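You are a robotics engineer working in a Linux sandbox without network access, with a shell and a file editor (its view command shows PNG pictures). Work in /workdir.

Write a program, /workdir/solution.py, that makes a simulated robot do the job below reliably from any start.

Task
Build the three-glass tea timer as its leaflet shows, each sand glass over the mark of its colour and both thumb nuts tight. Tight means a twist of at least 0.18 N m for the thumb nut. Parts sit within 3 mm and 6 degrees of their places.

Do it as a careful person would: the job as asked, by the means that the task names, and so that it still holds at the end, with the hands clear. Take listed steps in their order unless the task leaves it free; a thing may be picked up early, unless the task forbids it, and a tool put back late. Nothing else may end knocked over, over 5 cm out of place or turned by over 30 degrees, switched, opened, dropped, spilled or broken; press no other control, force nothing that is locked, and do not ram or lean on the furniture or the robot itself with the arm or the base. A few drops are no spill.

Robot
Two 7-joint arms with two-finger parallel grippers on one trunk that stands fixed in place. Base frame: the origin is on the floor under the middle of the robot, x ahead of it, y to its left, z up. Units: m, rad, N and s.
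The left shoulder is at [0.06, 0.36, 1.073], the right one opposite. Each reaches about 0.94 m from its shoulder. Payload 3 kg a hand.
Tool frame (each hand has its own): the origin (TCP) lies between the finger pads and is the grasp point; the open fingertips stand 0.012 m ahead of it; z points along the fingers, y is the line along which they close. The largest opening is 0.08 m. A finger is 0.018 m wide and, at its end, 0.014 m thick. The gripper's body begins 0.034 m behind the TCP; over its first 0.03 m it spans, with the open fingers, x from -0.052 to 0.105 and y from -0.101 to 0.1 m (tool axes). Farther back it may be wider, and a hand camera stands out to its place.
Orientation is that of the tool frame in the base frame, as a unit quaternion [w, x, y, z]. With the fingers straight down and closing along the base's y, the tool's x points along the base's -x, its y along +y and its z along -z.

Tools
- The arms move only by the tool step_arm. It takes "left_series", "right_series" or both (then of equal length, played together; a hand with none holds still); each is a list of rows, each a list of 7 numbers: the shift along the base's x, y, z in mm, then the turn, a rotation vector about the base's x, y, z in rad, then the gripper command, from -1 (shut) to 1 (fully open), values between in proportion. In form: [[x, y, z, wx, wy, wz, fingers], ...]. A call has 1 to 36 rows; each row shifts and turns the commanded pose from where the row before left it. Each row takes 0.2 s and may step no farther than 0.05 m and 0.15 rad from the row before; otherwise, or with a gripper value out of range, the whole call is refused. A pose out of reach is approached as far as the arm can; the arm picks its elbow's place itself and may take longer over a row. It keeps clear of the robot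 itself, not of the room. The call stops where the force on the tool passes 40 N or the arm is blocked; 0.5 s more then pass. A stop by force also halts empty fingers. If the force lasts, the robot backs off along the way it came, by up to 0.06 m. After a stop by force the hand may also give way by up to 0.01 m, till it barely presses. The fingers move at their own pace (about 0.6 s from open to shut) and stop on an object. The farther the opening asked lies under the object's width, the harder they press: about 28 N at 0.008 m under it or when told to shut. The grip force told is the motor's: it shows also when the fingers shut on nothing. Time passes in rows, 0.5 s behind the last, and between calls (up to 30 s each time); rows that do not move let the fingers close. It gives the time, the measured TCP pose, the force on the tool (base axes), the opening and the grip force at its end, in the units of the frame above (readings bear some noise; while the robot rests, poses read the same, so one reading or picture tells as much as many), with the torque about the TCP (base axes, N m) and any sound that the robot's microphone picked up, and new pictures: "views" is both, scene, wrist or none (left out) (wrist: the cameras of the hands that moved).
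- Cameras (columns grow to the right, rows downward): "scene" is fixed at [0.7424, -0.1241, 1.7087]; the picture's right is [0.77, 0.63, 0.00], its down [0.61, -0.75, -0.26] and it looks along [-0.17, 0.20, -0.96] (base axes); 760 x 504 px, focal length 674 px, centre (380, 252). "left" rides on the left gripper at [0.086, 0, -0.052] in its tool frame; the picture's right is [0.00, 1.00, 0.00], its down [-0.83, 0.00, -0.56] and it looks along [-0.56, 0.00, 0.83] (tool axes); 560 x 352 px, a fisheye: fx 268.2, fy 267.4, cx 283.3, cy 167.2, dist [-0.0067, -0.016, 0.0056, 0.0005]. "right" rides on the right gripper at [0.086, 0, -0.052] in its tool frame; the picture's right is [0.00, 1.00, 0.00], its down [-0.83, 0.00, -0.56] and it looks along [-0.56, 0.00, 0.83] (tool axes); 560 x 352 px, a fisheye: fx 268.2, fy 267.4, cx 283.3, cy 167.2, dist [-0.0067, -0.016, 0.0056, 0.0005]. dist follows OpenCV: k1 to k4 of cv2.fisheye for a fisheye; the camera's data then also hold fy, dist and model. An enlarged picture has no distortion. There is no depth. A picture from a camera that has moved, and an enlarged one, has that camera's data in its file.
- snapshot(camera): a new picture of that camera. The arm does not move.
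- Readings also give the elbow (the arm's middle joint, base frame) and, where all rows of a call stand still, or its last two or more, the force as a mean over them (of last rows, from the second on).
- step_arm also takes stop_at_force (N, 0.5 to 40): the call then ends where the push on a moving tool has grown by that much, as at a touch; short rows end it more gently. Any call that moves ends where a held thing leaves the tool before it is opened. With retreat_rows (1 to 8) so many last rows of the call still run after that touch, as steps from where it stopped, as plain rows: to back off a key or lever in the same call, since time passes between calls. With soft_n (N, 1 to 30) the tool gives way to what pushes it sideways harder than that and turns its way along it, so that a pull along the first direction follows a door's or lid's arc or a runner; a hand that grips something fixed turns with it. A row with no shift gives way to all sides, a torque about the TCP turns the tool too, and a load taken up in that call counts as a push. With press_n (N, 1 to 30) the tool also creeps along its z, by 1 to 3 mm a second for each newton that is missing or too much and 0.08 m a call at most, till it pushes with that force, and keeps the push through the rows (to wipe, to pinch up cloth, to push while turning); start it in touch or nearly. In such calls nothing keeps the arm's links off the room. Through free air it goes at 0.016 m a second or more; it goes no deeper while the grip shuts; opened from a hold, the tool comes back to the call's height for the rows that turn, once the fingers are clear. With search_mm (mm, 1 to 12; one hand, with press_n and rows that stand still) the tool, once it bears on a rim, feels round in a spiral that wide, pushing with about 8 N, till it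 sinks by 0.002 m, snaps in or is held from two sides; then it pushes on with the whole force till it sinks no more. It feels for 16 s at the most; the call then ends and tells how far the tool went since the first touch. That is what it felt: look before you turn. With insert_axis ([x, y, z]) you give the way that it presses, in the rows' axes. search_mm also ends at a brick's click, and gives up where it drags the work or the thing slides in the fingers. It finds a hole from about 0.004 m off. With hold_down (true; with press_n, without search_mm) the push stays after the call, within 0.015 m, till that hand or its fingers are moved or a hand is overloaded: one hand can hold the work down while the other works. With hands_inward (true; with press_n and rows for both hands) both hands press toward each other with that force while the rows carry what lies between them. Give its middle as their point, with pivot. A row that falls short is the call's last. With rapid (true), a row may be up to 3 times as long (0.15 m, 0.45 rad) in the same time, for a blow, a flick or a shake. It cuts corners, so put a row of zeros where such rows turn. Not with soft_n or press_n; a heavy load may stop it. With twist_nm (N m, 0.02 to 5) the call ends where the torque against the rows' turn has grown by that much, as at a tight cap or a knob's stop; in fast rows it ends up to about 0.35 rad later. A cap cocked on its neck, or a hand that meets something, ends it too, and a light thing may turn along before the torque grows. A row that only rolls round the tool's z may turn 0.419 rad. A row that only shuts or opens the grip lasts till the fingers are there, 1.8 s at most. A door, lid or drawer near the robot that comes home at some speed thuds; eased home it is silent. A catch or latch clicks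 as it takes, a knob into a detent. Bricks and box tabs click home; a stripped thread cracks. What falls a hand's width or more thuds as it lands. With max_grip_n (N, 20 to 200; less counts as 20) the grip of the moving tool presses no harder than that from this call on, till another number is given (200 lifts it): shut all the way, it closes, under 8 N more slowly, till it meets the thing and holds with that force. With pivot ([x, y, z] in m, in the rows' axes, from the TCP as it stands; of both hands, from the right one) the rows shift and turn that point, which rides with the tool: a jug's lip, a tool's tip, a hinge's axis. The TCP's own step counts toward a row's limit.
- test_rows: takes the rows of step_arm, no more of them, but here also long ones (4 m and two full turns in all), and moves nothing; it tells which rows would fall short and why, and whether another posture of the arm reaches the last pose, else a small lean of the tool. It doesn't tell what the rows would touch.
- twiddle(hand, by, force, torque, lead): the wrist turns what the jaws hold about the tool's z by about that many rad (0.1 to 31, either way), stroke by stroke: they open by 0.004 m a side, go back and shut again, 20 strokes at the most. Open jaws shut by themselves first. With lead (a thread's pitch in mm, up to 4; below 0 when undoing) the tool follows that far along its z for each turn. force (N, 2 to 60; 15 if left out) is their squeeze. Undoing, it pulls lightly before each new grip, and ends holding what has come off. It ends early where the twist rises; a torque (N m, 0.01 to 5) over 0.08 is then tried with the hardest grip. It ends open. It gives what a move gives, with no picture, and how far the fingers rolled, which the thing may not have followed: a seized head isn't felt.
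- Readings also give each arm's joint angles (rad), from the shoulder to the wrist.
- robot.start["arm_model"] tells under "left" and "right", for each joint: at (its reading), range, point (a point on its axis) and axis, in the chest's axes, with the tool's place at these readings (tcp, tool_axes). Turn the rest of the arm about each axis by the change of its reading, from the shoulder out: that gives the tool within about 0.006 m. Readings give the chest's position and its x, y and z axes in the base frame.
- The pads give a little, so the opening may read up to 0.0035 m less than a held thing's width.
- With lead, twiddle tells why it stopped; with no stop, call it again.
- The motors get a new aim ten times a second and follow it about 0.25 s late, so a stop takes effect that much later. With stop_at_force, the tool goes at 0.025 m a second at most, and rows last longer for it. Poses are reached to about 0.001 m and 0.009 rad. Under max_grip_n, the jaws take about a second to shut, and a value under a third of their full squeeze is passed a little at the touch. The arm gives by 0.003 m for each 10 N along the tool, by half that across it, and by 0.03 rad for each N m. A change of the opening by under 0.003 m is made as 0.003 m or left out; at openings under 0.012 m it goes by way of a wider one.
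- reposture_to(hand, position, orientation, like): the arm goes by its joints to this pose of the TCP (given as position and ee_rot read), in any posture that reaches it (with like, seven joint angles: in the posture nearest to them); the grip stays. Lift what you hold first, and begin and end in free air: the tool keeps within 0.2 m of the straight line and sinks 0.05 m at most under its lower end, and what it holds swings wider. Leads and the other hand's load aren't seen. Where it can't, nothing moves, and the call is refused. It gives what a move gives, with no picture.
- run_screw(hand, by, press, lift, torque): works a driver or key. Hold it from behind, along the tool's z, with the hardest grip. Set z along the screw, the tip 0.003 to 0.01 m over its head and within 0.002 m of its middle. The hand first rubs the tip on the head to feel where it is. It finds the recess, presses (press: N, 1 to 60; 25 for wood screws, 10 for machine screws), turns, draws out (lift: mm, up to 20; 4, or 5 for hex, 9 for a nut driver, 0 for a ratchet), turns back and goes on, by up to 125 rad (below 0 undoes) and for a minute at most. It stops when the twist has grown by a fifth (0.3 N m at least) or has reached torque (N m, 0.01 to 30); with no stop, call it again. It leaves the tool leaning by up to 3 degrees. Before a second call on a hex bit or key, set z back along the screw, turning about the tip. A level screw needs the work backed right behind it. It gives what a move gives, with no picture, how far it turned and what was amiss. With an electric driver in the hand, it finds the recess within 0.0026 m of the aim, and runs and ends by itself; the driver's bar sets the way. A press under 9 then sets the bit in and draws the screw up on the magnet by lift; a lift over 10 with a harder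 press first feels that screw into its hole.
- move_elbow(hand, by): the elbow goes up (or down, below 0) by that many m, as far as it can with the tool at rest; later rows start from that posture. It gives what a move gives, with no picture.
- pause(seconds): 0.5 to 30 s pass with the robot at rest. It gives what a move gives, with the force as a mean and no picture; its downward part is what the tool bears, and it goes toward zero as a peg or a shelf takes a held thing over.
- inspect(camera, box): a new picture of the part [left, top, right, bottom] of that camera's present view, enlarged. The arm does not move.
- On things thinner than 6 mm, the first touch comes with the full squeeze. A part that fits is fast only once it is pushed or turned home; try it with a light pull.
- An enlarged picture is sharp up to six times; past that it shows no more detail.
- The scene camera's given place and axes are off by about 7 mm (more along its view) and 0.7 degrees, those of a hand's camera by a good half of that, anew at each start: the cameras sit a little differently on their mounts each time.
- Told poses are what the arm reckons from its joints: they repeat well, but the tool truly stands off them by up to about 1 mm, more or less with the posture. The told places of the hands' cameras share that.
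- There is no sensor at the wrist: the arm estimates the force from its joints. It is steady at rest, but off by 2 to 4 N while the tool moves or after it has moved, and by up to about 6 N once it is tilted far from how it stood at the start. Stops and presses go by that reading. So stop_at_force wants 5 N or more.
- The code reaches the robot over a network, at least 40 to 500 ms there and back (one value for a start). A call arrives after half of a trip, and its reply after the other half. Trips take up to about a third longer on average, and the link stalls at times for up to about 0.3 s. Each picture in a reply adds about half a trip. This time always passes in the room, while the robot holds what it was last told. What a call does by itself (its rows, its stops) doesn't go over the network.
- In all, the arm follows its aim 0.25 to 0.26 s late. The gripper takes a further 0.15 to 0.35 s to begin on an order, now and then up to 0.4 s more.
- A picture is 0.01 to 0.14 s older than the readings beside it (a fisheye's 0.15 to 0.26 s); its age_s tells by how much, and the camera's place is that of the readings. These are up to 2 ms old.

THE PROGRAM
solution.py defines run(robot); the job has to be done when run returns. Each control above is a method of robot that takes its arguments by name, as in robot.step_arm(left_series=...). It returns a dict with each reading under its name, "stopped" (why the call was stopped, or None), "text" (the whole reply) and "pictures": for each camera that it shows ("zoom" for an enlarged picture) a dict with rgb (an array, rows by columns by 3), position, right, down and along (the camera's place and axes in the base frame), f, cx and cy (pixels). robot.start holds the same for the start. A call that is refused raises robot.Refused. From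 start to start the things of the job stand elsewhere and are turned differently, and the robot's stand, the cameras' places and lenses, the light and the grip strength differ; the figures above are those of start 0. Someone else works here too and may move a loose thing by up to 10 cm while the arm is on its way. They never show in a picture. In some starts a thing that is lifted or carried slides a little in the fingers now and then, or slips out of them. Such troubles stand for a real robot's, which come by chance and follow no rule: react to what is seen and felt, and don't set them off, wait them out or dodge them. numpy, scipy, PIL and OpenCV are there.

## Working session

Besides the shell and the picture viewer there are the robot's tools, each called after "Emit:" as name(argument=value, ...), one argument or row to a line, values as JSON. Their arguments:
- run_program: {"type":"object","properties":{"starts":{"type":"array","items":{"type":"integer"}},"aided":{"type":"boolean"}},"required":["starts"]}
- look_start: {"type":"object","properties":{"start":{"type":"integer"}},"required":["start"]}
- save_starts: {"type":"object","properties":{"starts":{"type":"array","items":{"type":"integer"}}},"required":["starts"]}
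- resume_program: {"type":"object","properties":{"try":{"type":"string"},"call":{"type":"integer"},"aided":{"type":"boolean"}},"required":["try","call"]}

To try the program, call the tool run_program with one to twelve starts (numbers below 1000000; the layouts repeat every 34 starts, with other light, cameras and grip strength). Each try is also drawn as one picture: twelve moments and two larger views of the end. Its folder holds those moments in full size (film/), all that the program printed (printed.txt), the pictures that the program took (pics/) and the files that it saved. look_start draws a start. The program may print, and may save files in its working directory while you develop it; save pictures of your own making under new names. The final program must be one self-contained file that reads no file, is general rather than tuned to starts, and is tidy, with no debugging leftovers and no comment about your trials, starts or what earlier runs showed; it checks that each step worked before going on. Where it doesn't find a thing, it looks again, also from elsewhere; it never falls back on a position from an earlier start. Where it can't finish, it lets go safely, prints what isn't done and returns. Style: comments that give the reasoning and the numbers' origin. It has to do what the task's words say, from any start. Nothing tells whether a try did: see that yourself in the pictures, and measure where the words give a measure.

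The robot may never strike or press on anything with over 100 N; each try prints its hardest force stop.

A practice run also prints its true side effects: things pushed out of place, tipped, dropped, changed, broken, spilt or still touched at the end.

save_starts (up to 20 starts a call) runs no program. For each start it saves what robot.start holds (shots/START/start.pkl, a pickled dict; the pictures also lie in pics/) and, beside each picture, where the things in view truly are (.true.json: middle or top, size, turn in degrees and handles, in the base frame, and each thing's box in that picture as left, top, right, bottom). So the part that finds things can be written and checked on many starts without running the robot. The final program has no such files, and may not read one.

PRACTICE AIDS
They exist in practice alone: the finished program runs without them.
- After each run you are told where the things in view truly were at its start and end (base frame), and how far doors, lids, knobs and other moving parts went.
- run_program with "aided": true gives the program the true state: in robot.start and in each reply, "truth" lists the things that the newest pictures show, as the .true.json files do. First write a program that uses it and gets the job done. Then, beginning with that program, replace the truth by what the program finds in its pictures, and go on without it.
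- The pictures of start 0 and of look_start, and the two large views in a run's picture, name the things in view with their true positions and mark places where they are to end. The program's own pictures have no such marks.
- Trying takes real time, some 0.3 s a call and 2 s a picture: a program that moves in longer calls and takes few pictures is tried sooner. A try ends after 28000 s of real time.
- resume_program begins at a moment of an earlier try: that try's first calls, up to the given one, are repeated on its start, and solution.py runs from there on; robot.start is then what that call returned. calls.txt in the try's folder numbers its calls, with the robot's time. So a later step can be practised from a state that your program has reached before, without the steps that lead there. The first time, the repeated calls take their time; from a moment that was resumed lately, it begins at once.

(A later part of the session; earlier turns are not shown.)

```bash
cd /workdir; grep -v "^.*find " runs/016_start0/log.txt | cut -c1-190 | head -260
```

```text
[53 #35] calibrate right 0.87 [-0.0061  0.0006 -0.0057 -0.0044 -0.0012 -0.0001] [0.6238 0.0187 0.73  ] err [ 0.8  0.7 -0. ] 0.3
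[83 #51] calibrate left 0.90 [ 0.0049 -0.001   0.0061 -0.      0.0013  0.0025] [0.6224 0.0181 0.7303] err [-0.6  0.1  0.3] 0.2
[83 #51] base_move none 
[83 #51] > pick left pillar [0.7665 0.1488 0.7422] -> Seat(kind='pillar', x=0.064, colour='') tilt 0 yaw -17>-36 off (0, 0) cost 0.2
[106 #54]    fit1 pick pillar 0.98 d [-0.1  0.3  0.3] r [0. 0. 0.] err [-1.6  0.1  0.5]
[110 #56] lower 0.0500 missing 0.0000 at [0.7657, 0.1494, 0.8257] F [-0.4, -0.2, 2.5] 
[113 #60] settle miss [ 0.2 -0.1  0.3] [-0.  -0.2 -0.2] 
[117 #62]    stop left [0.7675, 0.15, 0.8742] [-0.1, -0.7, 1.2] stopped in row 7 (left hand): the held thing left the tool; the comman
[117 #62] PRINT Looking again: the pillar is not in the fingers.
[143 #81] base_move none 
[143 #81] > pick left pillar [0.7669 0.1483 0.7422] -> Seat(kind='pillar', x=0.064, colour='') tilt 0 yaw -17>-36 off (0, 0) cost 0.4
[170 #85]    fit2 pick pillar 0.98 d [-0.7  0.6  0.4] r [0. 0. 0.] err [-0.8 -0.   0.6]
[174 #87] lower 0.0500 missing 0.0000 at [0.7661, 0.1496, 0.8246] F [-0.7, -0.5, 1.7] 
[177 #91] settle miss [-0.3 -0.1  0. ] [ 0.4  0.1 -0.1] 
[180 #93] pick (0.014, 27.7) 
[180 #93] > fit_in 
[182 #94]    stop left [0.6733, 0.0201, 0.9666] [0.2, 0.1, 1.7] stopped in row 10 (left hand): the held thing left the tool; the comma
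[182 #94]    text heard: thud
[182 #94] PRINT Looking again: the pillar is not in the fingers.
[212 #113] base_move none 
[212 #113] > pick left pillar [0.8329 0.1682 0.7422] -> Seat(kind='pillar', x=-0.064, colour='') tilt 12 yaw -14>-26 off (0, 0) cost 0.9
[240 #117]    fit3 pick pillar 0.98 d [ 0.8 -0.2  0.5] r [0. 0. 0.] err [-1.4 -0.1  0.6]
[243 #119] lower 0.0500 missing 0.0000 at [0.8352, 0.169, 0.8273] F [-0.7, -0.2, 2.7] 
[247 #123] settle miss [0.3 0.1 0.5] [-0.1  0.   0. ] 
[250 #125] pick (0.0144, 28.0) 
[250 #125] > fit_in 
[254 #128]    fit4 <genexpr> pillar 0.97 d [0.6 0.1 0.4] r [ 0.  -0.2  0. ] err [-1.3 -0.7  0.7]
[254 #128]    fit5 <genexpr> pillar 0.87 d [ 3.5 -0.1 -3.3] r [-0.1 -3.2 -0.1] err [-0.8 -1.  -3. ]
[254 #128]    fit6 see_timer base 0.60 d [-0.7  2.   0.6] r [0.  0.  0.4] err [-1.1  1.9  0.8] -0.1
[257 #130] lower 0.0110 missing 0.0000 at [0.6184, 0.0841, 0.9422] F [-1.4, -0.8, 0.6] 
[260 #134] settle miss [-0.4 -0.1  0.2] [ 0.1  0.1 -0.2] 
[262 #135] lower 0.0090 missing 0.0000 at [0.6187, 0.0845, 0.9351] F [-1.5, -1.0, 0.1] 
[267 #136]    stop left [0.6188, 0.0843, 0.8314] [-1.1, -0.1, 2.1] stopped in row 21 (left hand): the force on the tool changed by as muc
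[269 #138] lower 0.1050 missing 0.0000 at [0.6189, 0.0841, 0.8312] F [-1.9, -0.2, 5.5] 
[273 #142]    fit7 see_timer base 0.83 d [-0.1 -0.3 -0.4] r [ 0.  0. -0.] err [-1.2 -0.4  0.4] -0.2
[273 #142]    fit8 leave_seated pillar 0.94 d [-0.   0.  -0.3] r [ 0. -0. -0.] err [-0.4 -0.5  0.2]
[273 #142] PRINT Looking again: no pillar is to be seen within reach.
[302 #161] base_move none 
[302 #161] PRINT Looking again: no pillar is to be seen within reach.
[343 #180] base_move none cpu 11
[343 #180] PRINT Looking again: no pillar is to be seen within reach.
[396 #199] base_move none cpu 8
[396 #199] PRINT Looking again: no pillar is to be seen within reach.
[447 #218] base_move none 
[447 #218] PRINT Looking again: no pillar is to be seen within reach.
[489 #237] base_move none cpu 9
[489 #237] PRINT Looking again: no pillar is to be seen within reach.
[542 #256] base_move none 
[542 #256] PRINT Looking again: no pillar is to be seen within reach.
[562 #257] PRINT Not done: ['fit the pillar', 'fit the green glass', 'fit the yellow glass', 'fit the red glass', 'fit the bar', 'fit the nut', 'fit the nut'] {}
```

```bash
cd /workdir; for s in 1 4 27; do echo == $s; grep -E "> pick|left the tool|thud|PRINT|^\S+ \S+ pick |genexpr" runs/016_start$s/log.txt | cut -c1-150 | head -48; done; grep -l "left the tool\|pick failed" runs/0*/printed.txt runs/0*/calls.txt
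```

```text
== 1
[81 #51] > pick left base [0.7774 0.166  0.73  ] -> [0.608 0.132 0.73 ] tilt 0 yaw -92>-0 off (0, -0.064) cost 0.1
[115 #62] pick (0.0055, 29.4) 
[125 #68] > pick left pillar [0.7341 0.0341 0.742 ] -> Seat(kind='pillar', x=-0.064, colour='') tilt 0 yaw -41>-28 off (0, 0) cost 0.2
[139 #79] pick (0.0143, 29.1) 
[143 #82]    fit3 <genexpr> pillar 0.98 d [ 0.4  0.1 -0.5] r [ 0.  -0.1  0. ] err [-1.3 -1.2 -0.1]
[143 #82]    fit4 <genexpr> pillar 0.98 d [ 0.6  0.1 -0.8] r [0.  0.2 0. ] err [-0.9 -1.4 -0.5]
[161 #96] > pick left pillar [0.8041 0.0288 0.742 ] -> Seat(kind='pillar', x=0.064, colour='') tilt 12 yaw -24>-16 off (0, 0) cost 0.8
[175 #107] pick (0.0148, 28.7) 
[180 #110]    fit9 <genexpr> pillar 0.97 d [0.9 0.1 0. ] r [-0.  -0.3  0. ] err [-1.5 -0.9  0.2]
[180 #110]    fit10 <genexpr> pillar 0.92 d [ 1.1  0.1 -0.2] r [0.  0.3 0.1] err [-0.9 -1.1 -0.1]
[212 #130] > pick left red glass [ 0.4315 -0.017   0.735 ] -> Seat(kind='glass', x=-0.032, colour='red') tilt 0 yaw -45>-55 off (0, 0) cost 0.2
[227 #141] pick (0.0234, 29.2) 
[231 #144]    fit17 <genexpr> red glass 0.75 d [0.3 0.  1.2] r [-0.1 -0.1  0. ] err [-1.6 -1.3  0.2]
[231 #144]    fit18 <genexpr> red glass 0.79 d [-0.2 -0.   2.2] r [-0.1 -0.4  0. ] err [-2.1 -0.6  1.2]
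[249 #158] > pick left yellow glass [ 0.3659 -0.012   0.735 ] -> Seat(kind='glass', x=0.0, colour='yellow') tilt 0 yaw -51>-67 off (0, 0) cost 0.2
[262 #167] pick (0.0231, 29.6) 
[266 #170]    fit23 <genexpr> yellow glass 0.67 d [0.4 0.1 0.1] r [ 0.  -0.2 -0. ] err [-1.7 -0.5 -0.2]
[266 #170]    fit24 <genexpr> yellow glass 0.69 d [0.2 0.1 0.4] r [-0.  -0.4 -0. ] err [-1.8 -0.2  0.2]
[285 #184] > pick left green glass [ 0.4991 -0.0211  0.735 ] -> Seat(kind='glass', x=0.032, colour='green') tilt 0 yaw -41>-79 off (0, 0) cost 0.2
[297 #193] pick (0.0229, 28.8) 
[301 #196]    fit29 <genexpr> green glass 0.73 d [ 0.6  0.2 -0.4] r [ 0.1 -0.3 -0. ] err [-1.  -1.2 -0.3] tilt 1
[301 #196]    fit30 <genexpr> green glass 0.70 d [ 0.7  0.2 -0.5] r [ 0.  -0.3 -0. ] err [-0.9 -1.3 -0.3] tilt 1
[322 #212] > pick left bar [0.4418 0.1697 0.746 ] -> Seat(kind='bar', x=0.0, colour='') tilt 0 yaw 20>-92 off (0, 0) cost 0.2
[341 #223] pick (0.0393, 29.0) 
[347 #226]    fit35 <genexpr> bar 0.53 d [0.4 0.1 0.5] r [ 0.1 -0.  -0.1] err [-0.8 -1.3  0.2] 0.6
[347 #226]    fit36 <genexpr> bar 0.52 d [0.4 0.1 0.5] r [ 0.1 -0.  -0.1] err [-0.9 -1.3  0.2] 0.6
[362 #238] > pick left nut [ 0.5798 -0.0157  0.73  ] -> Seat(kind='nut', x=-0.064, colour='') tilt 0 yaw 39>62 off (0, 0) cost 0.3
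[378 #246] pick (0.026, 28.9) 
[379 #247]    stop left [0.5792, -0.0158, 0.8759] [-0.8, 1.3, 0.7] stopped in row 4 (left hand): the held thing left the tool; the comman
[379 #247] PRINT Looking again: the nut is not in the fingers.
[403 #266] > pick left nut [0.5171 0.088  0.73  ] -> Seat(kind='nut', x=0.064, colour='') tilt 0 yaw -1>74 off (0, 0) cost 0.4
[454 #278] pick (0.0263, 28.8) 
[459 #281]    fit42 <genexpr> nut 0.77 d [ 0.4  0.  -0.9] r [0.  0.4 0. ] err [-1.   0.1  0.3]
[459 #281]    fit43 <genexpr> nut 0.91 d [ 0.6  0.1 -1. ] r [ 0.   3.9 -0. ] err [-0.8  0.8  0.2]
[919 #681] > pick left nut [0.5678 0.0379 0.73  ] -> [0.488 0.084 0.73 ] tilt 20 yaw 73>-3 off (0, 0) cost 5.1
[936 #692] pick (0.0257, 29.3) 
[946 #698] > pick left nut [0.488 0.084 0.73 ] -> Seat(kind='nut', x=-0.064, colour='') tilt 0 yaw -18>62 off (0, 0) cost 0.2
[960 #709] pick (0.0257, 28.9) 
[964 #712]    fit101 <genexpr> nut 0.53 d [0.3 0.1 1.2] r [ 0.   0.1 -0. ] err [-3.9 -4.8  0.3] tilt 180
[964 #712]    fit102 <genexpr> nut 0.72 d [ 1.4  0.1 -0.2] r [0.  2.3 0. ] err [-3.3 -3.6 -1.1] tilt 180
[997 #731]    fit105 <genexpr> nut 0.69 d [-0.   0.  -0.1] r [-0. -0.  0.] err [-2.5 -3.  -1. ] tilt 178
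[997 #731]    fit106 <genexpr> nut 0.72 d [ 0.9  0.  -0.7] r [ 0.  -0.6  0. ] err [-2.1 -2.2 -1.6] tilt 178
[1030 #750]    fit109 <genexpr> nut 0.69 d [-0.  0. -0.] r [ 0. -0.  0.] err [-3.1 -3.7 -1.2] tilt 178
[1030 #750]    fit110 <genexpr> nut 0.72 d [ 0.6  0.1 -0.4] r [ 0.1 -0.5 -0. ] err [-2.9 -3.3 -1.5] tilt 178
[1062 #769]    fit113 <genexpr> nut 0.70 d [ 0.1  0.  -0. ] r [0.  0.1 0. ] err [-3.  -3.6 -1.6] tilt 178
[1062 #769]    fit114 <genexpr> nut 0.71 d [-0.  0. -0.] r [ 0.   0.4 -0. ] err [-3.  -3.7 -1.6] tilt 178
[1095 #788]    fit117 <genexpr> nut 0.69 d [-0.   0.  -0.1] r [0. 0. 0.] err [-3.  -3.1 -1.6] tilt 178
[1095 #788]    fit118 <genexpr> nut 0.71 d [ 0.   0.  -0.1] r [-0.   0.3  0. ] err [-2.9 -3.  -1.7] tilt 178
== 4
[94 #51] > pick right pillar [ 0.8137 -0.0454  0.7418] -> Seat(kind='pillar', x=0.064, colour='') tilt 20 yaw 0>29 off (0, 0) cost 1.0
[138 #63] pick (0.0149, 20.3) 
[142 #66]    fit2 <genexpr> pillar 0.92 d [ 1.6  0.2 -1. ] r [ 0.1 -0.6  0. ] err [ 1.2  1.4 -0.6]
[142 #66]    fit3 <genexpr> pillar 0.94 d [0.5 0.1 0.2] r [0.  1.2 0.1] err [1.5 1.5 0.5]
[161 #78] > pick right pillar [ 0.8781 -0.0717  0.7418] -> Seat(kind='pillar', x=-0.064, colour='') tilt -38 yaw 199>113 off (0, 0) cost 1.4
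[182 #89] pick (0.0144, 19.5) 
[188 #92]    fit8 <genexpr> pillar 0.96 d [-0.3  0.7 -0.4] r [0.4 0.1 0. ] err [ 0.2  0.7 -0.6]
[188 #92]    fit9 <genexpr> pillar 0.95 d [-0.3  0.8 -0.6] r [0.5 0.1 0. ] err [ 0.2  0.7 -0.7]
[224 #111] PRINT Looking again: the colour marks could not be read.
[290 #137] PRINT Looking again: the colour marks could not be read.
[356 #161] PRINT Looking again: the left hand did not get where it should (out of reach).
[422 #187] > pick left red glass [ 0.5098 -0.081   0.7348] -> Seat(kind='glass', x=-0.032, colour='red') tilt 0 yaw -44>-27 off (0, 0) cost 0.2
[440 #198] pick (0.0232, 20.3) 
[444 #201]    fit21 <genexpr> red glass 0.87 d [-0.5  0.5  0.2] r [ 0.3  0.1 -0. ] err [-1.3 -0.9 -0.2]
[444 #201]    fit22 <genexpr> red glass 0.88 d [-0.8  0.5  1. ] r [ 0.2 -0.2  0. ] err [-1.8 -0.6  0.6]
[463 #213] > pick left yellow glass [ 0.4439 -0.083   0.7348] -> Seat(kind='glass', x=0.0, colour='yellow') tilt 0 yaw -49>-27 off (0, 0) cost 0.1
[480 #224] pick (0.0233, 20.4) 
[485 #227]    fit27 <genexpr> yellow glass 0.84 d [-0.  -0.8  0.5] r [-0.5 -0.   0. ] err [-0.6 -0.1 -0. ]
[485 #227]    fit28 <genexpr> yellow glass 0.86 d [-0.3 -0.9  1.2] r [-0.6 -0.3  0. ] err [-1.1  0.1  0.6]
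[507 #241] > pick left green glass [ 0.5764 -0.0781  0.7348] -> Seat(kind='glass', x=0.032, colour='green') tilt 0 yaw -40>-27 off (0, 0) cost 0.1
[523 #252] pick (0.0232, 20.5) 
[528 #255]    fit33 <genexpr> green glass 0.70 d [-0.5 -0.8 -0.5] r [-0.5  0.2  0. ] err [-1.  -0.2  0.5] tilt 1
[528 #255]    fit34 <genexpr> green glass 0.57 d [ 4.1 -1.4  0.4] r [-0.9 -3.4 -0.1] err [ 0.1 -1.   1.2] tilt 1
[546 #266] > pick left bar [0.4323 0.0786 0.7458] -> Seat(kind='bar', x=0.0, colour='') tilt 0 yaw -25>-32 off (0, 0) cost 0.1
[567 #277] pick (0.0394, 19.9) 
[571 #280]    fit39 <genexpr> bar 0.61 d [0.8 0.  0.2] r [-0.   0.1  0. ] err [-0.8 -1.3 -0.9] -0.4
[571 #280]    fit40 <genexpr> bar 0.54 d [ 0.8 -0.3  2. ] r [-0.4 -2.7 -0.6] err [-1.1 -1.4  0.9] -1.0
[588 #292] > pick left nut [ 0.6333 -0.0947  0.7298] -> Seat(kind='nut', x=-0.064, colour='') tilt 0 yaw 7>63 off (0, 0) cost 0.3
[606 #303] pick (0.0259, 19.7) 
[611 #306]    fit45 <genexpr> nut 0.90 d [ 0.5  0.  -1. ] r [ 0.   0.3 -0. ] err [ 0.1  0.7 -0. ]
[611 #306]    fit46 <genexpr> nut 0.90 d [ 0.5  0.1 -1.2] r [ 0.   2.2 -0. ] err [ 0.2  1.  -0.2]
[980 #572] PRINT py", line 1502, in regrip
== 27
[100 #51] > pick right pillar [ 0.7062 -0.078   0.7421] -> Seat(kind='pillar', x=-0.064, colour='') tilt 0 yaw 24>47 off (0, 0) cost 0.4
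[145 #63] pick (0.0143, 35.8) 
[150 #66]    fit2 <genexpr> pillar 0.96 d [ 0.3  0.2 -0.7] r [ 0.1 -0.1 -0. ] err [-0.3  0.1 -0.3]
[150 #66]    fit3 <genexpr> pillar 0.95 d [ 0.5  0.2 -1. ] r [ 0.1  0.2 -0. ] err [-0.   0.4 -0.7]
[173 #80] > pick right pillar [ 0.7759 -0.0861  0.7421] -> Seat(kind='pillar', x=0.064, colour='') tilt 0 yaw 21>36 off (0, 0) cost 0.2
[192 #91] pick (0.0145, 35.6) 
[198 #94]    fit8 <genexpr> pillar 0.97 d [ 0.3  0.2 -1.1] r [ 0.1 -0.   0. ] err [-0.5  0.1  0.2]
[198 #94]    fit9 <genexpr> pillar 0.97 d [ 0.5  0.2 -1.5] r [0.1 0.3 0. ] err [-0.1  0.5 -0.3]
[225 #111] > pick right green glass [ 0.4461 -0.0761  0.7351] -> Seat(kind='glass', x=-0.032, colour='green') tilt 0 yaw 36>90 off (0, 0) cost 0.2
[242 #122] pick (0.0231, 35.8) 
[247 #125]    fit15 <genexpr> green glass 0.85 d [-0.2  0.6 -1.1] r [ 0.3  0.1 -0. ] err [-1.  -0.4 -0.4]
[247 #125]    fit16 <genexpr> green glass 0.87 d [-0.4  0.6 -0.8] r [ 0.4 -0.   0. ] err [-0.9 -0.6 -0.1]
[270 #139] > pick right yellow glass [ 0.3139 -0.0888  0.7351] -> Seat(kind='glass', x=0.0, colour='yellow') tilt 0 yaw 47>102 off (0, 0) cost 0.2
[286 #147] pick (0.0231, 36.2) 
[291 #150]    fit21 <genexpr> yellow glass 0.87 d [ 0.1  0.5 -0.6] r [ 0.3 -0.2  0. ] err [-0.4  0.1  0.4]
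[291 #150]    fit22 <genexpr> yellow glass 0.86 d [-0.4  0.5  0.6] r [ 0.3 -0.6  0. ] err [-0.2 -0.9  1.6]
[314 #164] > pick right red glass [ 0.3804 -0.0824  0.7351] -> Seat(kind='glass', x=0.032, colour='red') tilt 0 yaw 41>99 off (0, 0) cost 0.2
[332 #175] pick (0.0229, 36.6) 
[337 #178]    fit27 <genexpr> red glass 0.84 d [-0.2  0.1 -1.2] r [ 0.   0.1 -0. ] err [-0.9 -0.   0.2]
[337 #178]    fit28 <genexpr> red glass 0.83 d [-0.2  0.1 -1.3] r [ 0.1  0.1 -0. ] err [-0.9  0.   0.1]
[360 #192] > pick right bar [ 0.3712 -0.0003  0.7461] -> Seat(kind='bar', x=0.0, colour='') tilt 0 yaw -6>113 off (0, 0) cost 0.3
[383 #203] pick (0.0394, 36.2) 
[389 #206]    fit33 <genexpr> bar 0.82 d [-0.9  0.1 -0.2] r [-0.  -0.2  0.2] err [-0.8  0.5 -0.7] 0.5
[389 #206]    fit34 <genexpr> bar 0.82 d [-0.9  0.1 -0.2] r [-0.1 -0.2  0.2] err [-0.8  0.5 -0.7] 0.5
[408 #218] > pick right nut [0.6431 0.0655 0.7301] -> Seat(kind='nut', x=-0.064, colour='') tilt 0 yaw 171>227 off (0, 0) cost 0.3
[428 #229] pick (0.0264, 35.9) 
[430 #230]    stop right [0.6421, 0.066, 0.9008] [0.6, -0.1, -0.9] stopped in row 5 (right hand): the held thing left the tool; the comma
[430 #230] PRINT Looking again: the nut is not in the fingers.
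[462 #249] > pick left nut [ 0.5934 -0.0787  0.7301] -> Seat(kind='nut', x=-0.064, colour='') tilt 0 yaw -24>62 off (0, 0) cost 0.3
[506 #260] pick (0.0262, 36.3) 
[512 #263]    fit40 <genexpr> nut 0.89 d [ 0.3 -0.   0.5] r [0.  0.2 0. ] err [1.1 0.  0.9]
[512 #263]    fit41 <genexpr> nut 0.93 d [0.2 0.1 0.5] r [0.1 2.6 0. ] err [1.2 0.3 0.9]
[819 #464] PRINT Looking again: the timer is not where it was.
[1253 #748] > pick right nut [ 0.6373 -0.0027  0.7301] -> Seat(kind='nut', x=0.064, colour='') tilt 0 yaw 2>221 off (0, 0) cost 0.1
[1279 #761] pick (0.0262, 35.8) 
[1292 #765]    fit83 <genexpr> nut 0.67 d [ 0.   0.  -0.8] r [0.  0.1 0. ] err [ 1.8  2.8 -0.1] tilt 180
[1292 #765]    fit84 <genexpr> nut 0.87 d [ 1.7  0.1 -3.9] r [-0.   6.2  0. ] err [-0.   1.1 -3.2] tilt 180
[1333 #785]    fit87 <genexpr> nut 0.80 d [ 0.  -0.1  0. ] r [-0.  0. -0.] err [-0.2  1.3 -3.6] tilt 174
[1333 #785]    fit88 <genexpr> nut 0.82 d [-0.2 -0.1  0.1] r [-0.1  0.4 -0. ] err [-0.1  1.4 -3.5] tilt 174
[1374 #805]    fit91 <genexpr> nut 0.84 d [ 0.  -0.  -0.2] r [-0.  0. -0.] err [-0.2  0.7 -3.8] tilt 174
[1374 #805]    fit92 <genexpr> nut 0.86 d [ 0.2 -0.  -0.3] r [-0.  -0.2  0. ] err [-0.3  0.6 -3.9] tilt 174
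[1415 #825]    fit95 <genexpr> nut 0.81 d [-0.1  0.  -0.5] r [0. 0. 0.] err [-0.6  0.4 -3.7] tilt 174
[1415 #825]    fit96 <genexpr> nut 0.91 d [ 1.8 -0.1 -0.9] r [-0.2 -4.9 -0. ] err [-1.6 -0.3 -4.1] tilt 174
[1453 #843]    fit99 <genexpr> nut 0.91 d [-0.4  0.1 -1.3] r [0. 0. 0.] err [-0.9  0.3 -4. ] tilt 178
[1453 #843]    fit100 <genexpr> nut 0.91 d [-0.8  0.  -0.8] r [-0.1 -0.3  0. ] err [-0.6  0.6 -3.5] tilt 178
[1494 #863]    fit103 <genexpr> nut 0.89 d [-0.1  0.   0.1] r [ 0. -0. -0.] err [-0.5  0.2 -4. ] tilt 179
[1494 #863]    fit104 <genexpr> nut 0.91 d [-1.1  0.1  0.9] r [ 0.1  0.4 -0. ] err [ 0.2  0.7 -3.2] tilt 179
[1535 #883]    fit107 <genexpr> nut 0.93 d [-0.1  0.  -0. ] r [ 0.  0. -0.] err [-0.6  0.4 -3.9] tilt 179
runs/006_start8/printed.txt
runs/007_start8/printed.txt
runs/012_start2/printed.txt
runs/012_start27/printed.txt
runs/012_start8/printed.txt
runs/013_start36/printed.txt
```

```bash
cd /workdir; for r in 006_start8 007_start8 012_start2 012_start27 012_start8 013_start36; do echo == $r; grep -n -B2 -A1 "left the tool\|pick failed" runs/$r/printed.txt | cut -c1-260 | head -14; done; cat runs/016_start27/printed.txt | head -20; sed -n 225,235p runs/016_start27/calls.txt | cut -c1-200
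```

```text
== 006_start8
6-fine 3 [ 0.   0.4 -0.3] [4. 6. 5.]
7-    14.3 None at [0.7382, 0.0942, 0.8238] [0.083, -0.175, 0.981, 0.018] F [-0.9, -0.4, -1.8] M [0.12, -0.23, -0.16] w 0.0145 43.6 []
8:go 15.9 stopped in row 5 (right hand): the held thing left the tool; the commanded pose is now the measured one at [0.7379 0.0944 0.8645] err [-0.1  0.4  0.5] [-0. -2.  4.] F [-0.8, 0.1, -1.9] w 0.0 33.2 ['stopped in row 5 (right hand): the held thing left t
9-go 17.0 None at [0.7378 0.094  0.9529] err [-0.2  0.  -1.1] [-3. -1.  4.] F [0.4, 0.6, -1.4] w 0.0 33.4 []
== 007_start8
7-    17.7 None at [0.7385, 0.0939, 0.8458] [0.084, -0.175, 0.981, 0.018] F [0.6, 0.7, -0.2] M [0.08, 0.02, -0.24] w 0.008 0.7 []
8-   truth [('timer pillar', [0.738, 0.094, 0.787], 23.0, 1), ('timer pillar', [0.807, 0.107, 0.787], 11.0, 0)]
9:    18.2 stopped in row 1 (right hand): the held thing left the tool; the commanded pose is now the measured one at [0.7382, 0.0944, 0.8457] [0.083, -0.175, 0.981, 0.018] F [0.1, 0.9, 0.5] M [0.06, 0.0, -0.21] w 0.0 33.7 ['stopped in row 1 (right hand): the 
10-   truth [('timer pillar', [0.738, 0.093, 0.787], 23.0, 1), ('timer pillar', [0.807, 0.107, 0.787], 11.0, 0)]
== 012_start2
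21-     [([0.621, -0.051, 0.793], -46.0, 1), ([0.622, -0.051, 0.843], 134.0, 1), ([0.666, -0.097, 0.86], -144.0, 1), ([0.585, 0.059, 0.738], 39.0, 0)]
22-     [([0.616, -0.054, 0.793], -48.0, 0), ([0.616, -0.054, 0.843], 132.0, 0), ([0.658, -0.102, 0.859], -144.0, 0), ([0.585, 0.059, 0.738], 39.0, 0)]
23:pick failed None
24:pick failed None
25:pick failed None
26-lower 283.9 [ 0.5737 -0.006   0.8684] yaw 60.1 F [-0.1, -1.0, -0.6] M [0.1, -0.08, 0.09] 0.0 30.7 ["right joints allow a turn about the tool's z of: [3.142, -3.84]", 'stops so far: 15, the hardest at 58 N', "stopped in row 3 (right hand): the force on the t
== 012_start27
4-lower 51.0 [0.507  0.1218 0.8301] yaw 20.9 F [-0.4, 0.1, 0.2] M [-0.21, 0.12, 0.13] 0.0145 36.4 ["right joints allow a turn about the tool's z of: [2.094, -4.712]", "stopped in row 12 (right hand): the force on the tool changed by as much as was asked; the c
5-     [([0.531, 0.063, 0.793], -67.0, 0), ([0.372, 0.0, 0.751], -6.0, 0), ([0.645, 0.065, 0.738], -99.0, 0), ([0.595, -0.08, 0.738], -147.0, 0)]
6:pick failed None
7:pick failed None
8:pick failed None
9-lower 123.0 [0.531  0.0632 0.8364] yaw 112.9 F [1.4, 0.0, 1.0] M [-0.25, 0.17, 0.18] 0.0 27.7 ["right joints allow a turn about the tool's z of: [3.84, -2.967]", 'stops so far: 15, the hardest at 60 N']
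--
21-     [([0.498, -0.036, 0.793], 13.0, 0), ([0.342, 0.03, 0.751], 20.0, 0), ([0.56, -0.021, 0.856], 44.0, 0), ([0.414, -0.094, 0.738], -8.0, 0)]
22-     [([0.498, -0.036, 0.793], 13.0, 0), ([0.342, 0.03, 0.751], 20.0, 0), ([0.56, -0.021, 0.856], 44.0, 0), ([0.414, -0.094, 0.738], -8.0, 0)]
23:pick failed None
24:pick failed None
25:pick failed None
26-lower 386.9 [ 0.4359 -0.0499  0.868 ] yaw 59.8 F [-1.1, -0.1, 1.3] M [-0.26, 0.09, 0.09] 0.0 24.9 ["right joints allow a turn about the tool's z of: [3.142, -4.014]", 'stops so far: 15, the hardest at 60 N', "stopped in row 3 (right hand): the force on the 
== 012_start8
6-lower 77.1 [0.5635 0.0669 0.8454] yaw 70.0 F [-1.9, 1.3, 0.0] M [-0.11, -0.12, 0.06] 0.0392 43.6 ["right joints allow a turn about the tool's z of: [3.142, -3.665]", "stopped in row 4 (right hand): the force on the tool changed by as much as was asked; the c
7-     [([0.563, 0.067, 0.793], -110.0, 0), ([0.563, 0.067, 0.843], 70.0, 0), ([0.65, 0.013, 0.738], -108.0, 0), ([0.624, 0.19, 0.738], -71.0, 0)]
8:pick failed None
9:pick failed None
10:pick failed None
11-lower 134.8 [0.5411 0.0068 0.8687] yaw 59.8 F [-1.3, -0.4, 3.5] M [0.06, -0.13, -0.05] 0.0 33.4 ["right joints allow a turn about the tool's z of: [3.142, -3.84]", 'stops so far: 15, the hardest at 57 N', "stopped in row 3 (right hand): the force on the too
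== 013_start36
6-lower 92.8 [ 0.6202 -0.0541  0.8502] yaw 136.1 F [0.4, -1.0, 0.8] M [0.11, 0.01, 0.09] 0.0394 42.3 ["right joints allow a turn about the tool's z of: [4.538, -2.269]", "stopped in row 4 (right hand): the force on the tool changed by as much as was asked; the
7-     [([0.619, -0.053, 0.793], -44.0, 0), ([0.618, -0.053, 0.843], 136.0, 0), ([0.497, 0.137, 0.738], 99.0, 0), ([0.585, 0.059, 0.738], 39.0, 0)]
8:pick failed None
9:pick failed None
10:pick failed None
11-press 10
[430] Looking again: the nut is not in the fingers.
[819] Looking again: the timer is not where it was.
[1627] Looking again: the left hand did not get where it should (stopped in row 3 (left hand): the arm was blocked; the commanded pose is now the measured one).
[1933] Looking again: the nut is not in the fingers.
[1963] Looking again: no nut is to be seen within reach.
[2014] Looking again: no nut is to be seen within reach.
[2066] Looking again: no nut is to be seen within reach.
[2121] Looking again: no nut is to be seen within reach.
[2174] Looking again: no nut is to be seen within reach.
[2201] Not done: ['fit the nut'] {Seat(kind='nut', x=-0.064, colour=''): np.float64(0.3091666666666667)}
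225 421.3 s step_arm
226 422.4 s step_arm
227 423.6 s step_arm
228 425.6 s step_arm
229 427.9 s step_arm
230 429.5 s step_arm
231 435.8 s step_arm
232 437.2 s pause
233 437.6 s snapshot
234 440.1 s step_arm
235 441.4 s pause
```

View /workdir/runs/016_start0/film.png

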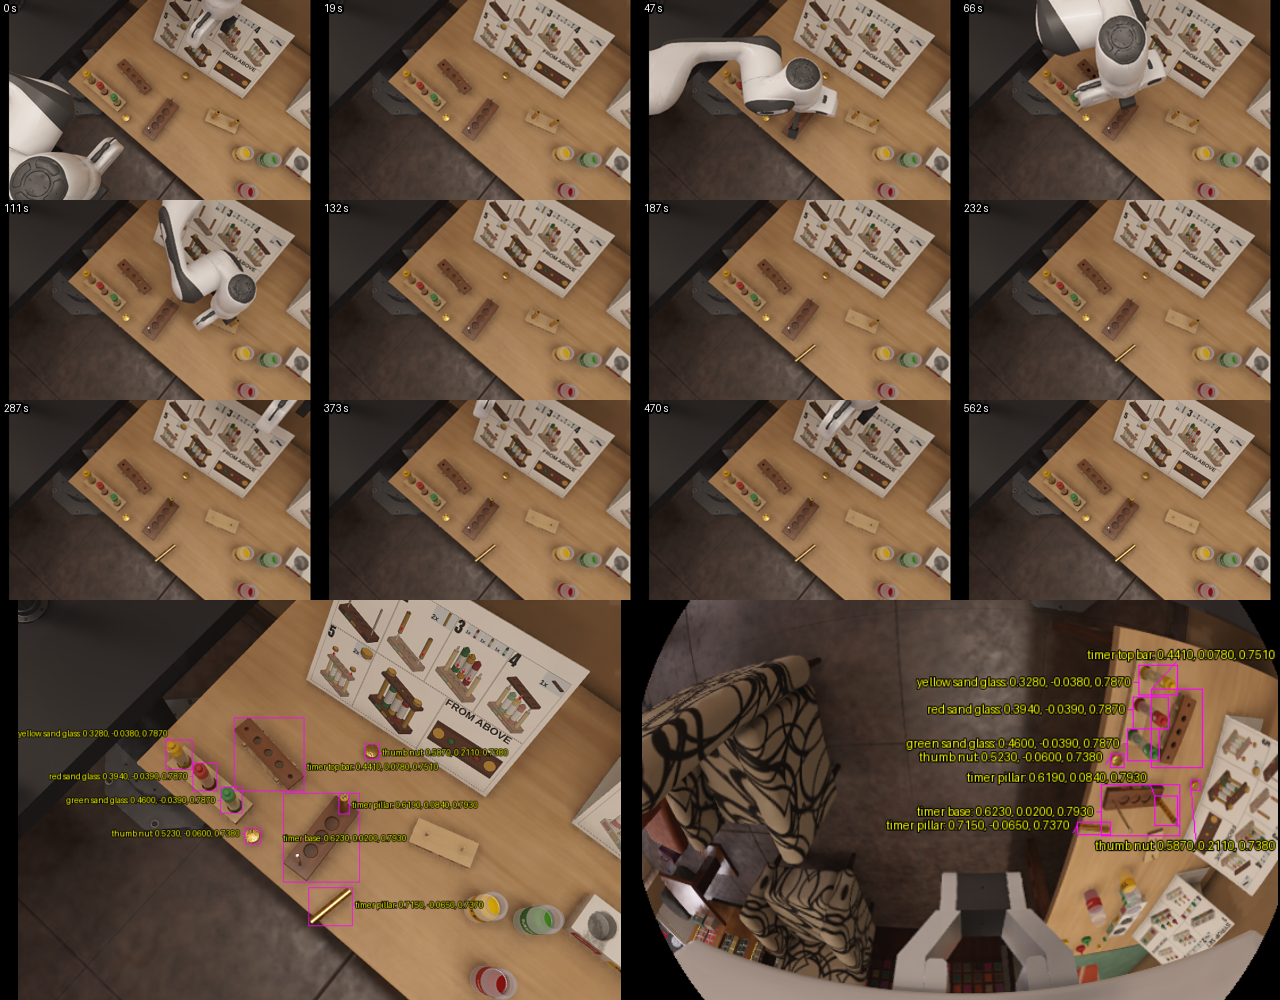

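```bash
cd /workdir; sed -n 8,22p runs/012_start2/printed.txt | cut -c1-420; echo; grep -v '^\.\.\.' runs/014_start70/printed.txt | tail -52 | cut -c1-150
```

```text
lower 97.3 [ 0.666  -0.0986  0.8675] yaw 60.2 F [-1.4, -1.3, -0.5] M [0.3, -0.19, 0.01] 0.026 38.9 ["right joints allow a turn about the tool's z of: [3.142, -3.491]", "stopped in row 3 (right hand): the force on the tool changed by as much as was asked; the commanded pose now lies on the row's line, as far along as the tool got"]
     [([0.62, -0.054, 0.793], -44.0, 0), ([0.621, -0.054, 0.843], 136.0, 0), ([0.666, -0.099, 0.862], 36.0, 0), ([0.585, 0.059, 0.738], 39.0, 0)]
twiddle 159.9 [ 0.665  -0.0983  0.8655] yaw 21.6 F [-1.0, -0.3, -0.2] M [-0.04, -0.1, -0.01] 0.0413 0.1 ['fingers rolled: 10.14', 'strokes: 8']
[0.33, 0.593, 0.087, 1.777, -0.07, 0.78, 0.075]
     [([0.621, -0.053, 0.793], -45.0, 0), ([0.621, -0.053, 0.843], 135.0, 0), ([0.666, -0.098, 0.86], 176.0, 0), ([0.585, 0.059, 0.738], 39.0, 0)]
twiddle 211.7 [ 0.664  -0.098   0.8644] yaw -2.9 F [-1.2, -1.1, -1.3] M [0.37, -0.22, -0.19] 0.0415 0.0 ['fingers rolled: 4.608', 'strokes: 8', 'stopped: the twist at the wrist rose to the torque asked for']
[0.379, 0.592, 0.031, 1.777, -0.01, 0.78, 0.464]
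     [([0.62, -0.05, 0.793], -48.0, 0), ([0.62, -0.051, 0.843], 132.0, 0), ([0.662, -0.098, 0.86], -89.0, 0), ([0.585, 0.059, 0.738], 39.0, 0)]
twist 215.1 [ 0.6652 -0.0983  0.863 ] yaw -3.0 F [-1.9, -1.4, 0.9] M [0.21, -0.05, 0.03] 0.026 38.6 ["right joints allow a turn about the tool's z of: [2.094, -4.538]", 'stopped in row 6 (right hand): the torque grew by the amount asked; the commanded pose is now the measured one']
pause 216.1 [ 0.6653 -0.0982  0.863 ] yaw -2.9 F [-1.5, -1.6, 0.1] M [0.2, -0.05, 0.04] 0.026 38.5 []
     [([0.62, -0.051, 0.793], -48.0, 0), ([0.621, -0.051, 0.843], 132.0, 0), ([0.663, -0.098, 0.86], -87.0, 0), ([0.585, 0.059, 0.738], 39.0, 0)]
twist 223.3 [ 0.6672 -0.0986  0.8626] yaw -60.0 F [-7.7, -8.7, 25.3] M [0.06, 0.19, -0.09] 0.026 38.9 ["right joints allow a turn about the tool's z of: [1.047, -5.585]"]
pause 224.4 [ 0.6673 -0.0986  0.8625] yaw -60.0 F [-7.6, -8.5, 25.6] M [0.08, 0.16, -0.08] 0.026 38.5 []
     [([0.621, -0.051, 0.793], -46.0, 1), ([0.622, -0.051, 0.843], 134.0, 1), ([0.666, -0.097, 0.86], -144.0, 1), ([0.585, 0.059, 0.738], 39.0, 0)]
     [([0.616, -0.054, 0.793], -48.0, 0), ([0.616, -0.054, 0.843], 132.0, 0), ([0.658, -0.102, 0.859], -144.0, 0), ([0.585, 0.059, 0.738], 39.0, 0)]

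pressed 332.1 [ 0.6669 -0.0978  0.8626] -166.8 F [-3.0, -0.4, 6.6] M [-0.01, 0.0, 0.08] 0.0264 23.5 nut 0.856 -109.0 base -47.0 0 rel -62  
turn 333.6 [ 0.6671 -0.0976  0.8626] -176.4 F [-2.9, -1.9, 8.6] M [0.04, -0.1, 0.14] 0.0264 24.2 nut 0.856 -119.0 base -47.0 0 rel -72  
turn 335.2 [ 0.667  -0.0978  0.8624] 173.5 F [-0.9, -0.2, 6.0] M [0.2, -0.07, 0.27] 0.0264 24.2 nut 0.856 -128.0 base -47.0 0 rel -81  
turn 336.8 [ 0.6671 -0.0979  0.8622] 163.6 F [0.9, -0.6, 4.6] M [0.32, 0.04, 0.18] 0.0262 23.9 nut 0.856 -136.0 base -47.0 0 rel -89  
turn 338.3 [ 0.6667 -0.0979  0.8621] 153.7 F [-0.5, -1.9, 6.0] M [0.37, -0.02, 0.1] 0.0262 24.1 nut 0.856 -144.0 base -47.0 0 rel -97  
turn 339.9 [ 0.6669 -0.098   0.8619] 143.7 F [1.0, -0.5, 4.0] M [0.39, -0.07, 0.14] 0.0262 23.6 nut 0.856 -150.0 base -47.0 0 rel -103  
turn 341.6 [ 0.667  -0.0984  0.8617] 133.6 F [1.3, -0.7, 4.6] M [0.27, -0.08, 0.32] 0.0261 23.8 nut 0.856 -158.0 base -52.0 0 rel -106  
turn 343.2 [ 0.667  -0.0976  0.8616] 123.3 F [-0.5, 0.6, 5.6] M [-0.04, -0.09, 0.16] 0.0259 23.8 nut 0.856 -166.0 base -58.0 0 rel -108  
regrip 352.6 [ 0.6667 -0.0983  0.863 ] -166.7 F [0.7, 0.2, -0.1] M [-0.07, 0.09, 0.17] 0.0258 23.7 nut 0.856 -166.0 base -58.0 0 rel -108  
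pressed 354.8 [ 0.6668 -0.0983  0.8631] -166.7 F [-2.2, -1.1, 7.6] M [-0.1, 0.16, 0.17] 0.0258 23.6 nut 0.856 -166.0 base -58.0 0 rel -108  
tight 356.4 [ 0.6667 -0.0968  0.8631] -170.1 F [0.2, 0.9, 6.9] M [-0.01, -0.02, 0.32] 0.0258 23.9 nut 0.856 -169.0 base -61.0 0 rel -108  
tight 358.0 [ 0.6668 -0.097   0.8631] -174.2 F [-0.8, 0.6, 6.5] M [-0.03, 0.03, 0.22] 0.0258 23.6 nut 0.856 -173.0 base -65.0 0 rel -108  
tight 359.6 [ 0.6668 -0.0974  0.8632] -178.2 F [-0.8, -2.6, 7.6] M [0.3, -0.13, 0.2] 0.0258 24.3 nut 0.856 -177.0 base -68.0 0 rel -109  
tight 361.1 [ 0.6667 -0.0968  0.8632] 177.6 F [-2.6, -1.1, 5.7] M [0.23, -0.21, 0.15] 0.0258 24.0 nut 0.856 179.0 base -70.0 0 rel -111  
tight 362.8 [ 0.6668 -0.0978  0.8631] 173.6 F [0.3, -0.4, 7.3] M [0.14, 0.15, 0.03] 0.0256 23.8 nut 0.856 175.0 base -73.0 0 rel -112  
tight 364.3 [ 0.6668 -0.0979  0.8631] 169.9 F [0.8, -1.1, 7.0] M [0.1, 0.06, 0.23] 0.0258 24.6 nut 0.856 171.0 base -75.0 0 rel -114  
tight 365.9 [ 0.6667 -0.0973  0.8631] 165.5 F [-0.5, -1.5, 6.2] M [0.16, -0.07, 0.11] 0.0258 24.1 nut 0.856 167.0 base -79.0 0 rel -114  
tight 367.5 [ 0.667  -0.0978  0.8632] 161.6 F [0.0, 0.1, 6.9] M [-0.12, -0.18, 0.12] 0.0258 23.8 nut 0.856 163.0 base -83.0 0 rel -114  
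tight 369.1 [ 0.6668 -0.0976  0.8632] 157.5 F [-1.3, -1.4, 6.7] M [-0.16, -0.08, 0.2] 0.0258 24.1 nut 0.856 159.0 base -86.0 0 rel -115  
tight 370.6 [ 0.6663 -0.0975  0.8633] 153.5 F [-1.2, -0.3, 8.3] M [0.14, -0.06, 0.03] 0.0258 24.0 nut 0.856 155.0 base -89.0 0 rel -116  
pressed 372.8 [ 0.667  -0.0975  0.8632] 153.5 F [-6.4, -2.6, 15.6] M [0.17, -0.06, 0.02] 0.0258 24.1 nut 0.856 155.0 base -89.0 0 rel -116  
tight 374.5 [ 0.6669 -0.0961  0.8634] 149.7 F [-2.8, 1.5, 14.3] M [0.15, -0.08, 0.18] 0.0256 24.5 nut 0.856 151.0 base -92.0 0 rel -117  
tight 376.0 [ 0.6673 -0.096   0.8634] 146.1 F [-1.7, 1.1, 13.8] M [0.12, -0.23, 0.28] 0.0258 23.9 nut 0.856 148.0 base -96.0 0 rel -116  
tight 377.8 [ 0.6674 -0.096   0.8634] 141.9 F [-1.3, 0.9, 12.9] M [-0.03, -0.14, 0.33] 0.0258 24.1 nut 0.856 144.0 base -99.0 0 rel -117  
tight 379.4 [ 0.6676 -0.0959  0.8632] 137.9 F [-1.4, 1.0, 12.7] M [0.1, -0.16, 0.29] 0.0258 23.5 nut 0.856 140.0 base -103.0 0 rel -117  
tight 381.1 [ 0.6679 -0.0965  0.8631] 133.5 F [0.9, 0.9, 14.0] M [0.18, -0.02, 0.22] 0.0258 23.8 nut 0.856 135.0 base -107.0 0 rel -118  
tight 382.8 [ 0.668  -0.0968  0.8631] 129.9 F [-0.8, 0.3, 15.1] M [0.01, 0.11, 0.22] 0.0258 24.1 nut 0.856 132.0 base -110.0 0 rel -118  
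tight 384.4 [ 0.6676 -0.097   0.8631] 126.3 F [-4.4, -3.2, 15.0] M [0.17, -0.17, 0.43] 0.0258 24.0 nut 0.856 128.0 base -113.0 0 rel -119  
tight 386.0 [ 0.6675 -0.097   0.8631] 122.1 F [-0.4, -1.4, 13.6] M [0.05, 0.22, 0.39] 0.0258 23.8 nut 0.856 125.0 base -115.0 0 rel -120  
tight 387.6 [ 0.6673 -0.0971  0.863 ] 117.9 F [0.3, 1.4, 14.9] M [-0.1, 0.01, 0.17] 0.0258 24.5 nut 0.856 121.0 base -117.0 0 rel -122  
tight 389.2 [ 0.6676 -0.0969  0.863 ] 114.0 F [-0.3, -0.6, 12.9] M [0.3, -0.09, 0.37] 0.0259 23.7 nut 0.856 118.0 base -119.0 0 rel -123  
pressed 391.4 [ 0.6676 -0.0969  0.863 ] 113.7 F [-4.4, -3.9, 22.0] M [0.38, -0.05, 0.3] 0.0259 23.8 nut 0.856 118.0 base -119.0 0 rel -123  
tight 392.9 [ 0.6677 -0.0969  0.863 ] 110.0 F [-3.7, -4.0, 21.5] M [0.25, -0.13, 0.28] 0.0261 24.3 nut 0.856 118.0 base -119.0 0 rel -123  
tight 394.6 [ 0.6678 -0.0975  0.8632] 106.0 F [-2.6, -4.6, 20.1] M [0.2, -0.03, 0.38] 0.0261 23.5 nut 0.856 117.0 base -119.0 0 rel -124  
tight 396.2 [ 0.6682 -0.0982  0.8631] 101.8 F [-2.1, -3.7, 22.3] M [0.27, 0.03, 0.36] 0.0262 24.2 nut 0.856 116.0 base -119.0 0 rel -125  
tight 397.7 [ 0.6682 -0.0986  0.8631] 97.5 F [-5.6, -3.4, 22.4] M [-0.08, 0.01, 0.35] 0.0262 23.3 nut 0.856 116.0 base -119.0 0 rel -125  
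tight 399.4 [ 0.6681 -0.0985  0.8632] 93.8 F [-4.2, -6.2, 22.1] M [0.23, 0.08, 0.33] 0.0262 24.1 nut 0.856 116.0 base -119.0 0 rel -125  
tight 400.9 [ 0.668  -0.0987  0.8632] 89.7 F [-5.6, -5.0, 22.2] M [0.21, -0.02, 0.32] 0.0261 23.8 nut 0.856 116.0 base -119.0 0 rel -125  
tight 402.5 [ 0.6679 -0.0989  0.8633] 85.9 F [-4.3, -4.2, 22.3] M [0.2, 0.2, 0.3] 0.0259 24.2 nut 0.856 115.0 base -119.0 0 rel -126  
tight 404.2 [ 0.6677 -0.099   0.8632] 81.8 F [-3.6, -8.1, 22.9] M [0.25, 0.11, 0.37] 0.0258 23.4 nut 0.856 115.0 base -119.0 0 rel -126  
tight 405.8 [ 0.6678 -0.0983  0.8632] 78.1 F [-4.8, -5.2, 22.0] M [0.18, 0.0, 0.34] 0.0258 24.4 nut 0.856 115.0 base -119.0 0 rel -126  
tight 407.3 [ 0.6678 -0.0977  0.8631] 73.9 F [-6.8, -3.9, 21.3] M [0.17, -0.23, 0.31] 0.0259 23.7 nut 0.856 114.0 base -119.0 0 rel -127  
undo 408.9 [ 0.6682 -0.0972  0.863 ] 76.9 F [-4.7, -1.2, 22.4] M [0.17, -0.31, -0.3] 0.0258 23.9 nut 0.856 114.0 base -119.0 0 rel -127  
undo 410.5 [ 0.6684 -0.0965  0.8631] 80.6 F [-3.3, -2.4, 21.4] M [0.13, -0.14, -0.31] 0.0258 24.3 nut 0.856 115.0 base -119.0 0 rel -126  
undo 412.2 [ 0.6684 -0.0965  0.8631] 84.9 F [-4.8, -0.3, 22.6] M [0.13, -0.09, -0.32] 0.0258 23.3 nut 0.856 119.0 base -119.0 0 rel -122  
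undo 413.9 [ 0.6683 -0.0965  0.8631] 88.9 F [-4.4, -1.7, 22.6] M [0.18, -0.18, -0.11] 0.0258 23.7 nut 0.856 123.0 base -119.0 0 rel -118  
undo 415.5 [ 0.6683 -0.0965  0.8631] 92.8 F [-5.3, -1.4, 21.3] M [0.24, -0.05, -0.08] 0.0258 24.2 nut 0.856 127.0 base -119.0 0 rel -114  
undo 417.1 [ 0.6683 -0.0965  0.8631] 97.0 F [-3.8, -1.8, 21.2] M [0.28, -0.11, -0.12] 0.0258 24.3 nut 0.856 131.0 base -119.0 0 rel -110  
undo 418.7 [ 0.6682 -0.0965  0.8631] 100.9 F [-6.2, -2.0, 21.8] M [0.22, -0.1, -0.08] 0.0258 23.9 nut 0.856 135.0 base -119.0 0 rel -106  
undo 420.4 [ 0.6682 -0.0965  0.8631] 105.0 F [-4.1, -1.9, 21.2] M [0.32, 0.07, -0.16] 0.0258 23.5 nut 0.856 139.0 base -119.0 0 rel -102  
undo 422.0 [ 0.6682 -0.0965  0.8631] 109.0 F [-4.6, -0.8, 22.8] M [0.2, -0.06, -0.06] 0.0258 24.3 nut 0.856 143.0 base -119.0 0 rel -98  
undo 423.6 [ 0.6681 -0.0966  0.8631] 113.1 F [-5.2, -2.5, 21.8] M [0.35, 0.01, -0.07] 0.0258 23.9 nut 0.856 147.0 base -119.0 0 rel -94  
```

```bash
cd /workdir; grep -E "regrip|mean_twist|pull_tight|turned_along [0-9-]" runs/016_start4/log.txt | cut -c1-150 | tail -32; sed -n 40,75p dev/t1.py
```

```text
[685 #352] regrip ([0.6158, 0.0781, 0.867], 0.0264, 20.3, 807) 
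[691 #357] turned_along -0.6 of 270 z 0.8656 turned 807 
[701 #362] regrip ([0.6146, 0.079, 0.8654], 0.0263, 20.0, 1078) 
[708 #367] turned_along -0.2 of 270 z 0.8647 turned 1078 
[719 #374] regrip ([0.6135, 0.0792, 0.8655], 0.0263, 19.9, 1348) 
[725 #379] turned_along -0.3 of 270 z 0.8645 turned 1348 
[737 #386] regrip ([0.6129, 0.0791, 0.864], 0.0263, 19.9, 1618) 
[743 #391] turned_along -0.0 of 181 z 0.8634 turned 1618 
[750 #395] regrip ([0.6124, 0.0784, 0.8642], 0.0263, 20.0, 1799) 
[756 #400] turned_along -0.4 of 120 z 0.8638 turned 1799 
[762 #405] turned_along -0.7 of 80 z 0.8634 turned 1920 
[767 #410] turned_along 0.1 of 53 z 0.8632 turned 2001 
[778 #417] regrip ([0.6102, 0.0786, 0.8622], 0.0262, 19.9, 2054) 
[783 #422] turned_along -0.0 of 40 z 0.8622 turned 2054 
[788 #427] turned_along -0.2 of 40 z 0.8616 turned 2094 
[794 #432] turned_along 0.2 of 40 z 0.8614 turned 2134 
[799 #437] turned_along 5.8 of 40 z 0.8611 turned 2174 
[804 #442] turned_along 21.3 of 40 z 0.8604 turned 2208 
[809 #445] turned_along 0.5 of 21 z 0.8603 turned 2227 
[819 #452] regrip ([0.6095, 0.0772, 0.8625], 0.0262, 19.6, 2227) 
[852 #477] mean_twist -0.042 [-4.6, 2.3, 13.4] z 0.8611 
[885 #502] mean_twist 0.004 [0.8, -1.4, 11.0] z 0.8599 
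[889 #505] turned_along 19.7 of 25 z 0.8626 turned 2227 
[893 #508] turned_along 0.5 of 20 z 0.8631 turned 2227 
[893 #508] pull_tight 0.046 
[902 #515] regrip ([0.6077, 0.0797, 0.8624], 0.0261, 19.8, 2227) 
[935 #540] mean_twist 0.043 [-4.8, 2.7, 12.3] z 0.8607 
[969 #565] mean_twist -0.001 [-0.7, -0.7, 10.3] z 0.8594 
[972 #568] turned_along 15.8 of 25 z 0.8632 turned 2227 
[977 #571] turned_along 0.2 of 16 z 0.8629 turned 2227 
[977 #571] pull_tight 0.043 
[980 #572] PRINT py", line 1502, in regrip
    c, u, yaw = base()
    mode = 'A' if c[1] > 0.06 else 'B' if c[1] > 0 else 'C'
    print(mode)
    for t, s in zip(sorted(T['timer pillar'], key=lambda t: t['centre'][0]), (1, -1)):
        p = np.array(t['centre']); p[2] = 0.824
        tilt = 10 if flat_distance(p, R.shoulder) < 0.83 else 30
        y = heading(p - R.shoulder)
        pick(Pose(p, y, tilt), 0.04, 0.015)
        c, u, yaw = base(); q = c + s * 0.064 * u
        R.move(Pose(q + up(0.98), y, tilt)); fine(Pose(q + up(0.942), y, tilt)); lower(0.12)
        R.set_opening(0.035); R.move(R.aim.at_height(0.98)); tr()
    t = T['timer top bar'][0]; p = np.array(t['centre']); p[2] = 0.753
    pick(Pose(p, t['yaw']), 0.07, 0.04)
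    c, u, yaw = base(); y = min(R.yaws_for(c, yaw, 180), key=lambda y: abs(y - 50))
    R.move(Pose(c + up(0.98), y)); fine(Pose(c + up(0.866), y)); lower(0.03); R.set_opening(0.06); R.move(R.aim.at_height(0.98)); tr()
    for t, s in zip(list(T['thumb nut']), (1, -1)):
        p = np.array(t['centre']); p[2] = 0.7445
        c, u, yaw = base()
        d = p - c; best = None
        y = min(R.yaws_for(p, heading(d), 360), key=lambda y: abs(y - 50), default=heading(p - R.shoulder))
        if p[1] > 0.15: y = 180
        pick(Pose(p, y), 0.05, 0.027)
        q = c + s * 0.064 * u; y = 60
        R.move(Pose(q + up(0.98), y)); fine(Pose(q + up(0.876), y)); lower(0.02); tr()
        for k in range(4):
            r = R.call('twiddle', hand='right', by=20, force=15, lead=1.0, torque=0.3 if mode == 'A' else 0.05); show('twiddle'); print(R['joint angles']); tr()
            if r['stopped'] or 'rise' in r['text'] or 'rose' in r['text']: break
        R.take_measured_as_aim()
        if mode != 'A':
            R.set_opening(0)
            for k in range(2):
                rows = [[0, 0, 0, 0, 0, 0, -1]] * 5 + [[0, 0, 0, 0, 0, -0.04, -1]] * 25
                R.call('step_arm', right_series=rows, press_n=15 if mode == 'B' else 25, twist_nm=0.15 * (k + 1)); show('twist'); R.call('pause', seconds=0.5); show('pause'); tr()
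            R.take_measured_as_aim()
        R.set_opening(0.05); R.move(R.aim.at_height(0.98)); tr()
    R.move(Pose(np.array([0.5, -0.25, 1.1]))); tr()
```

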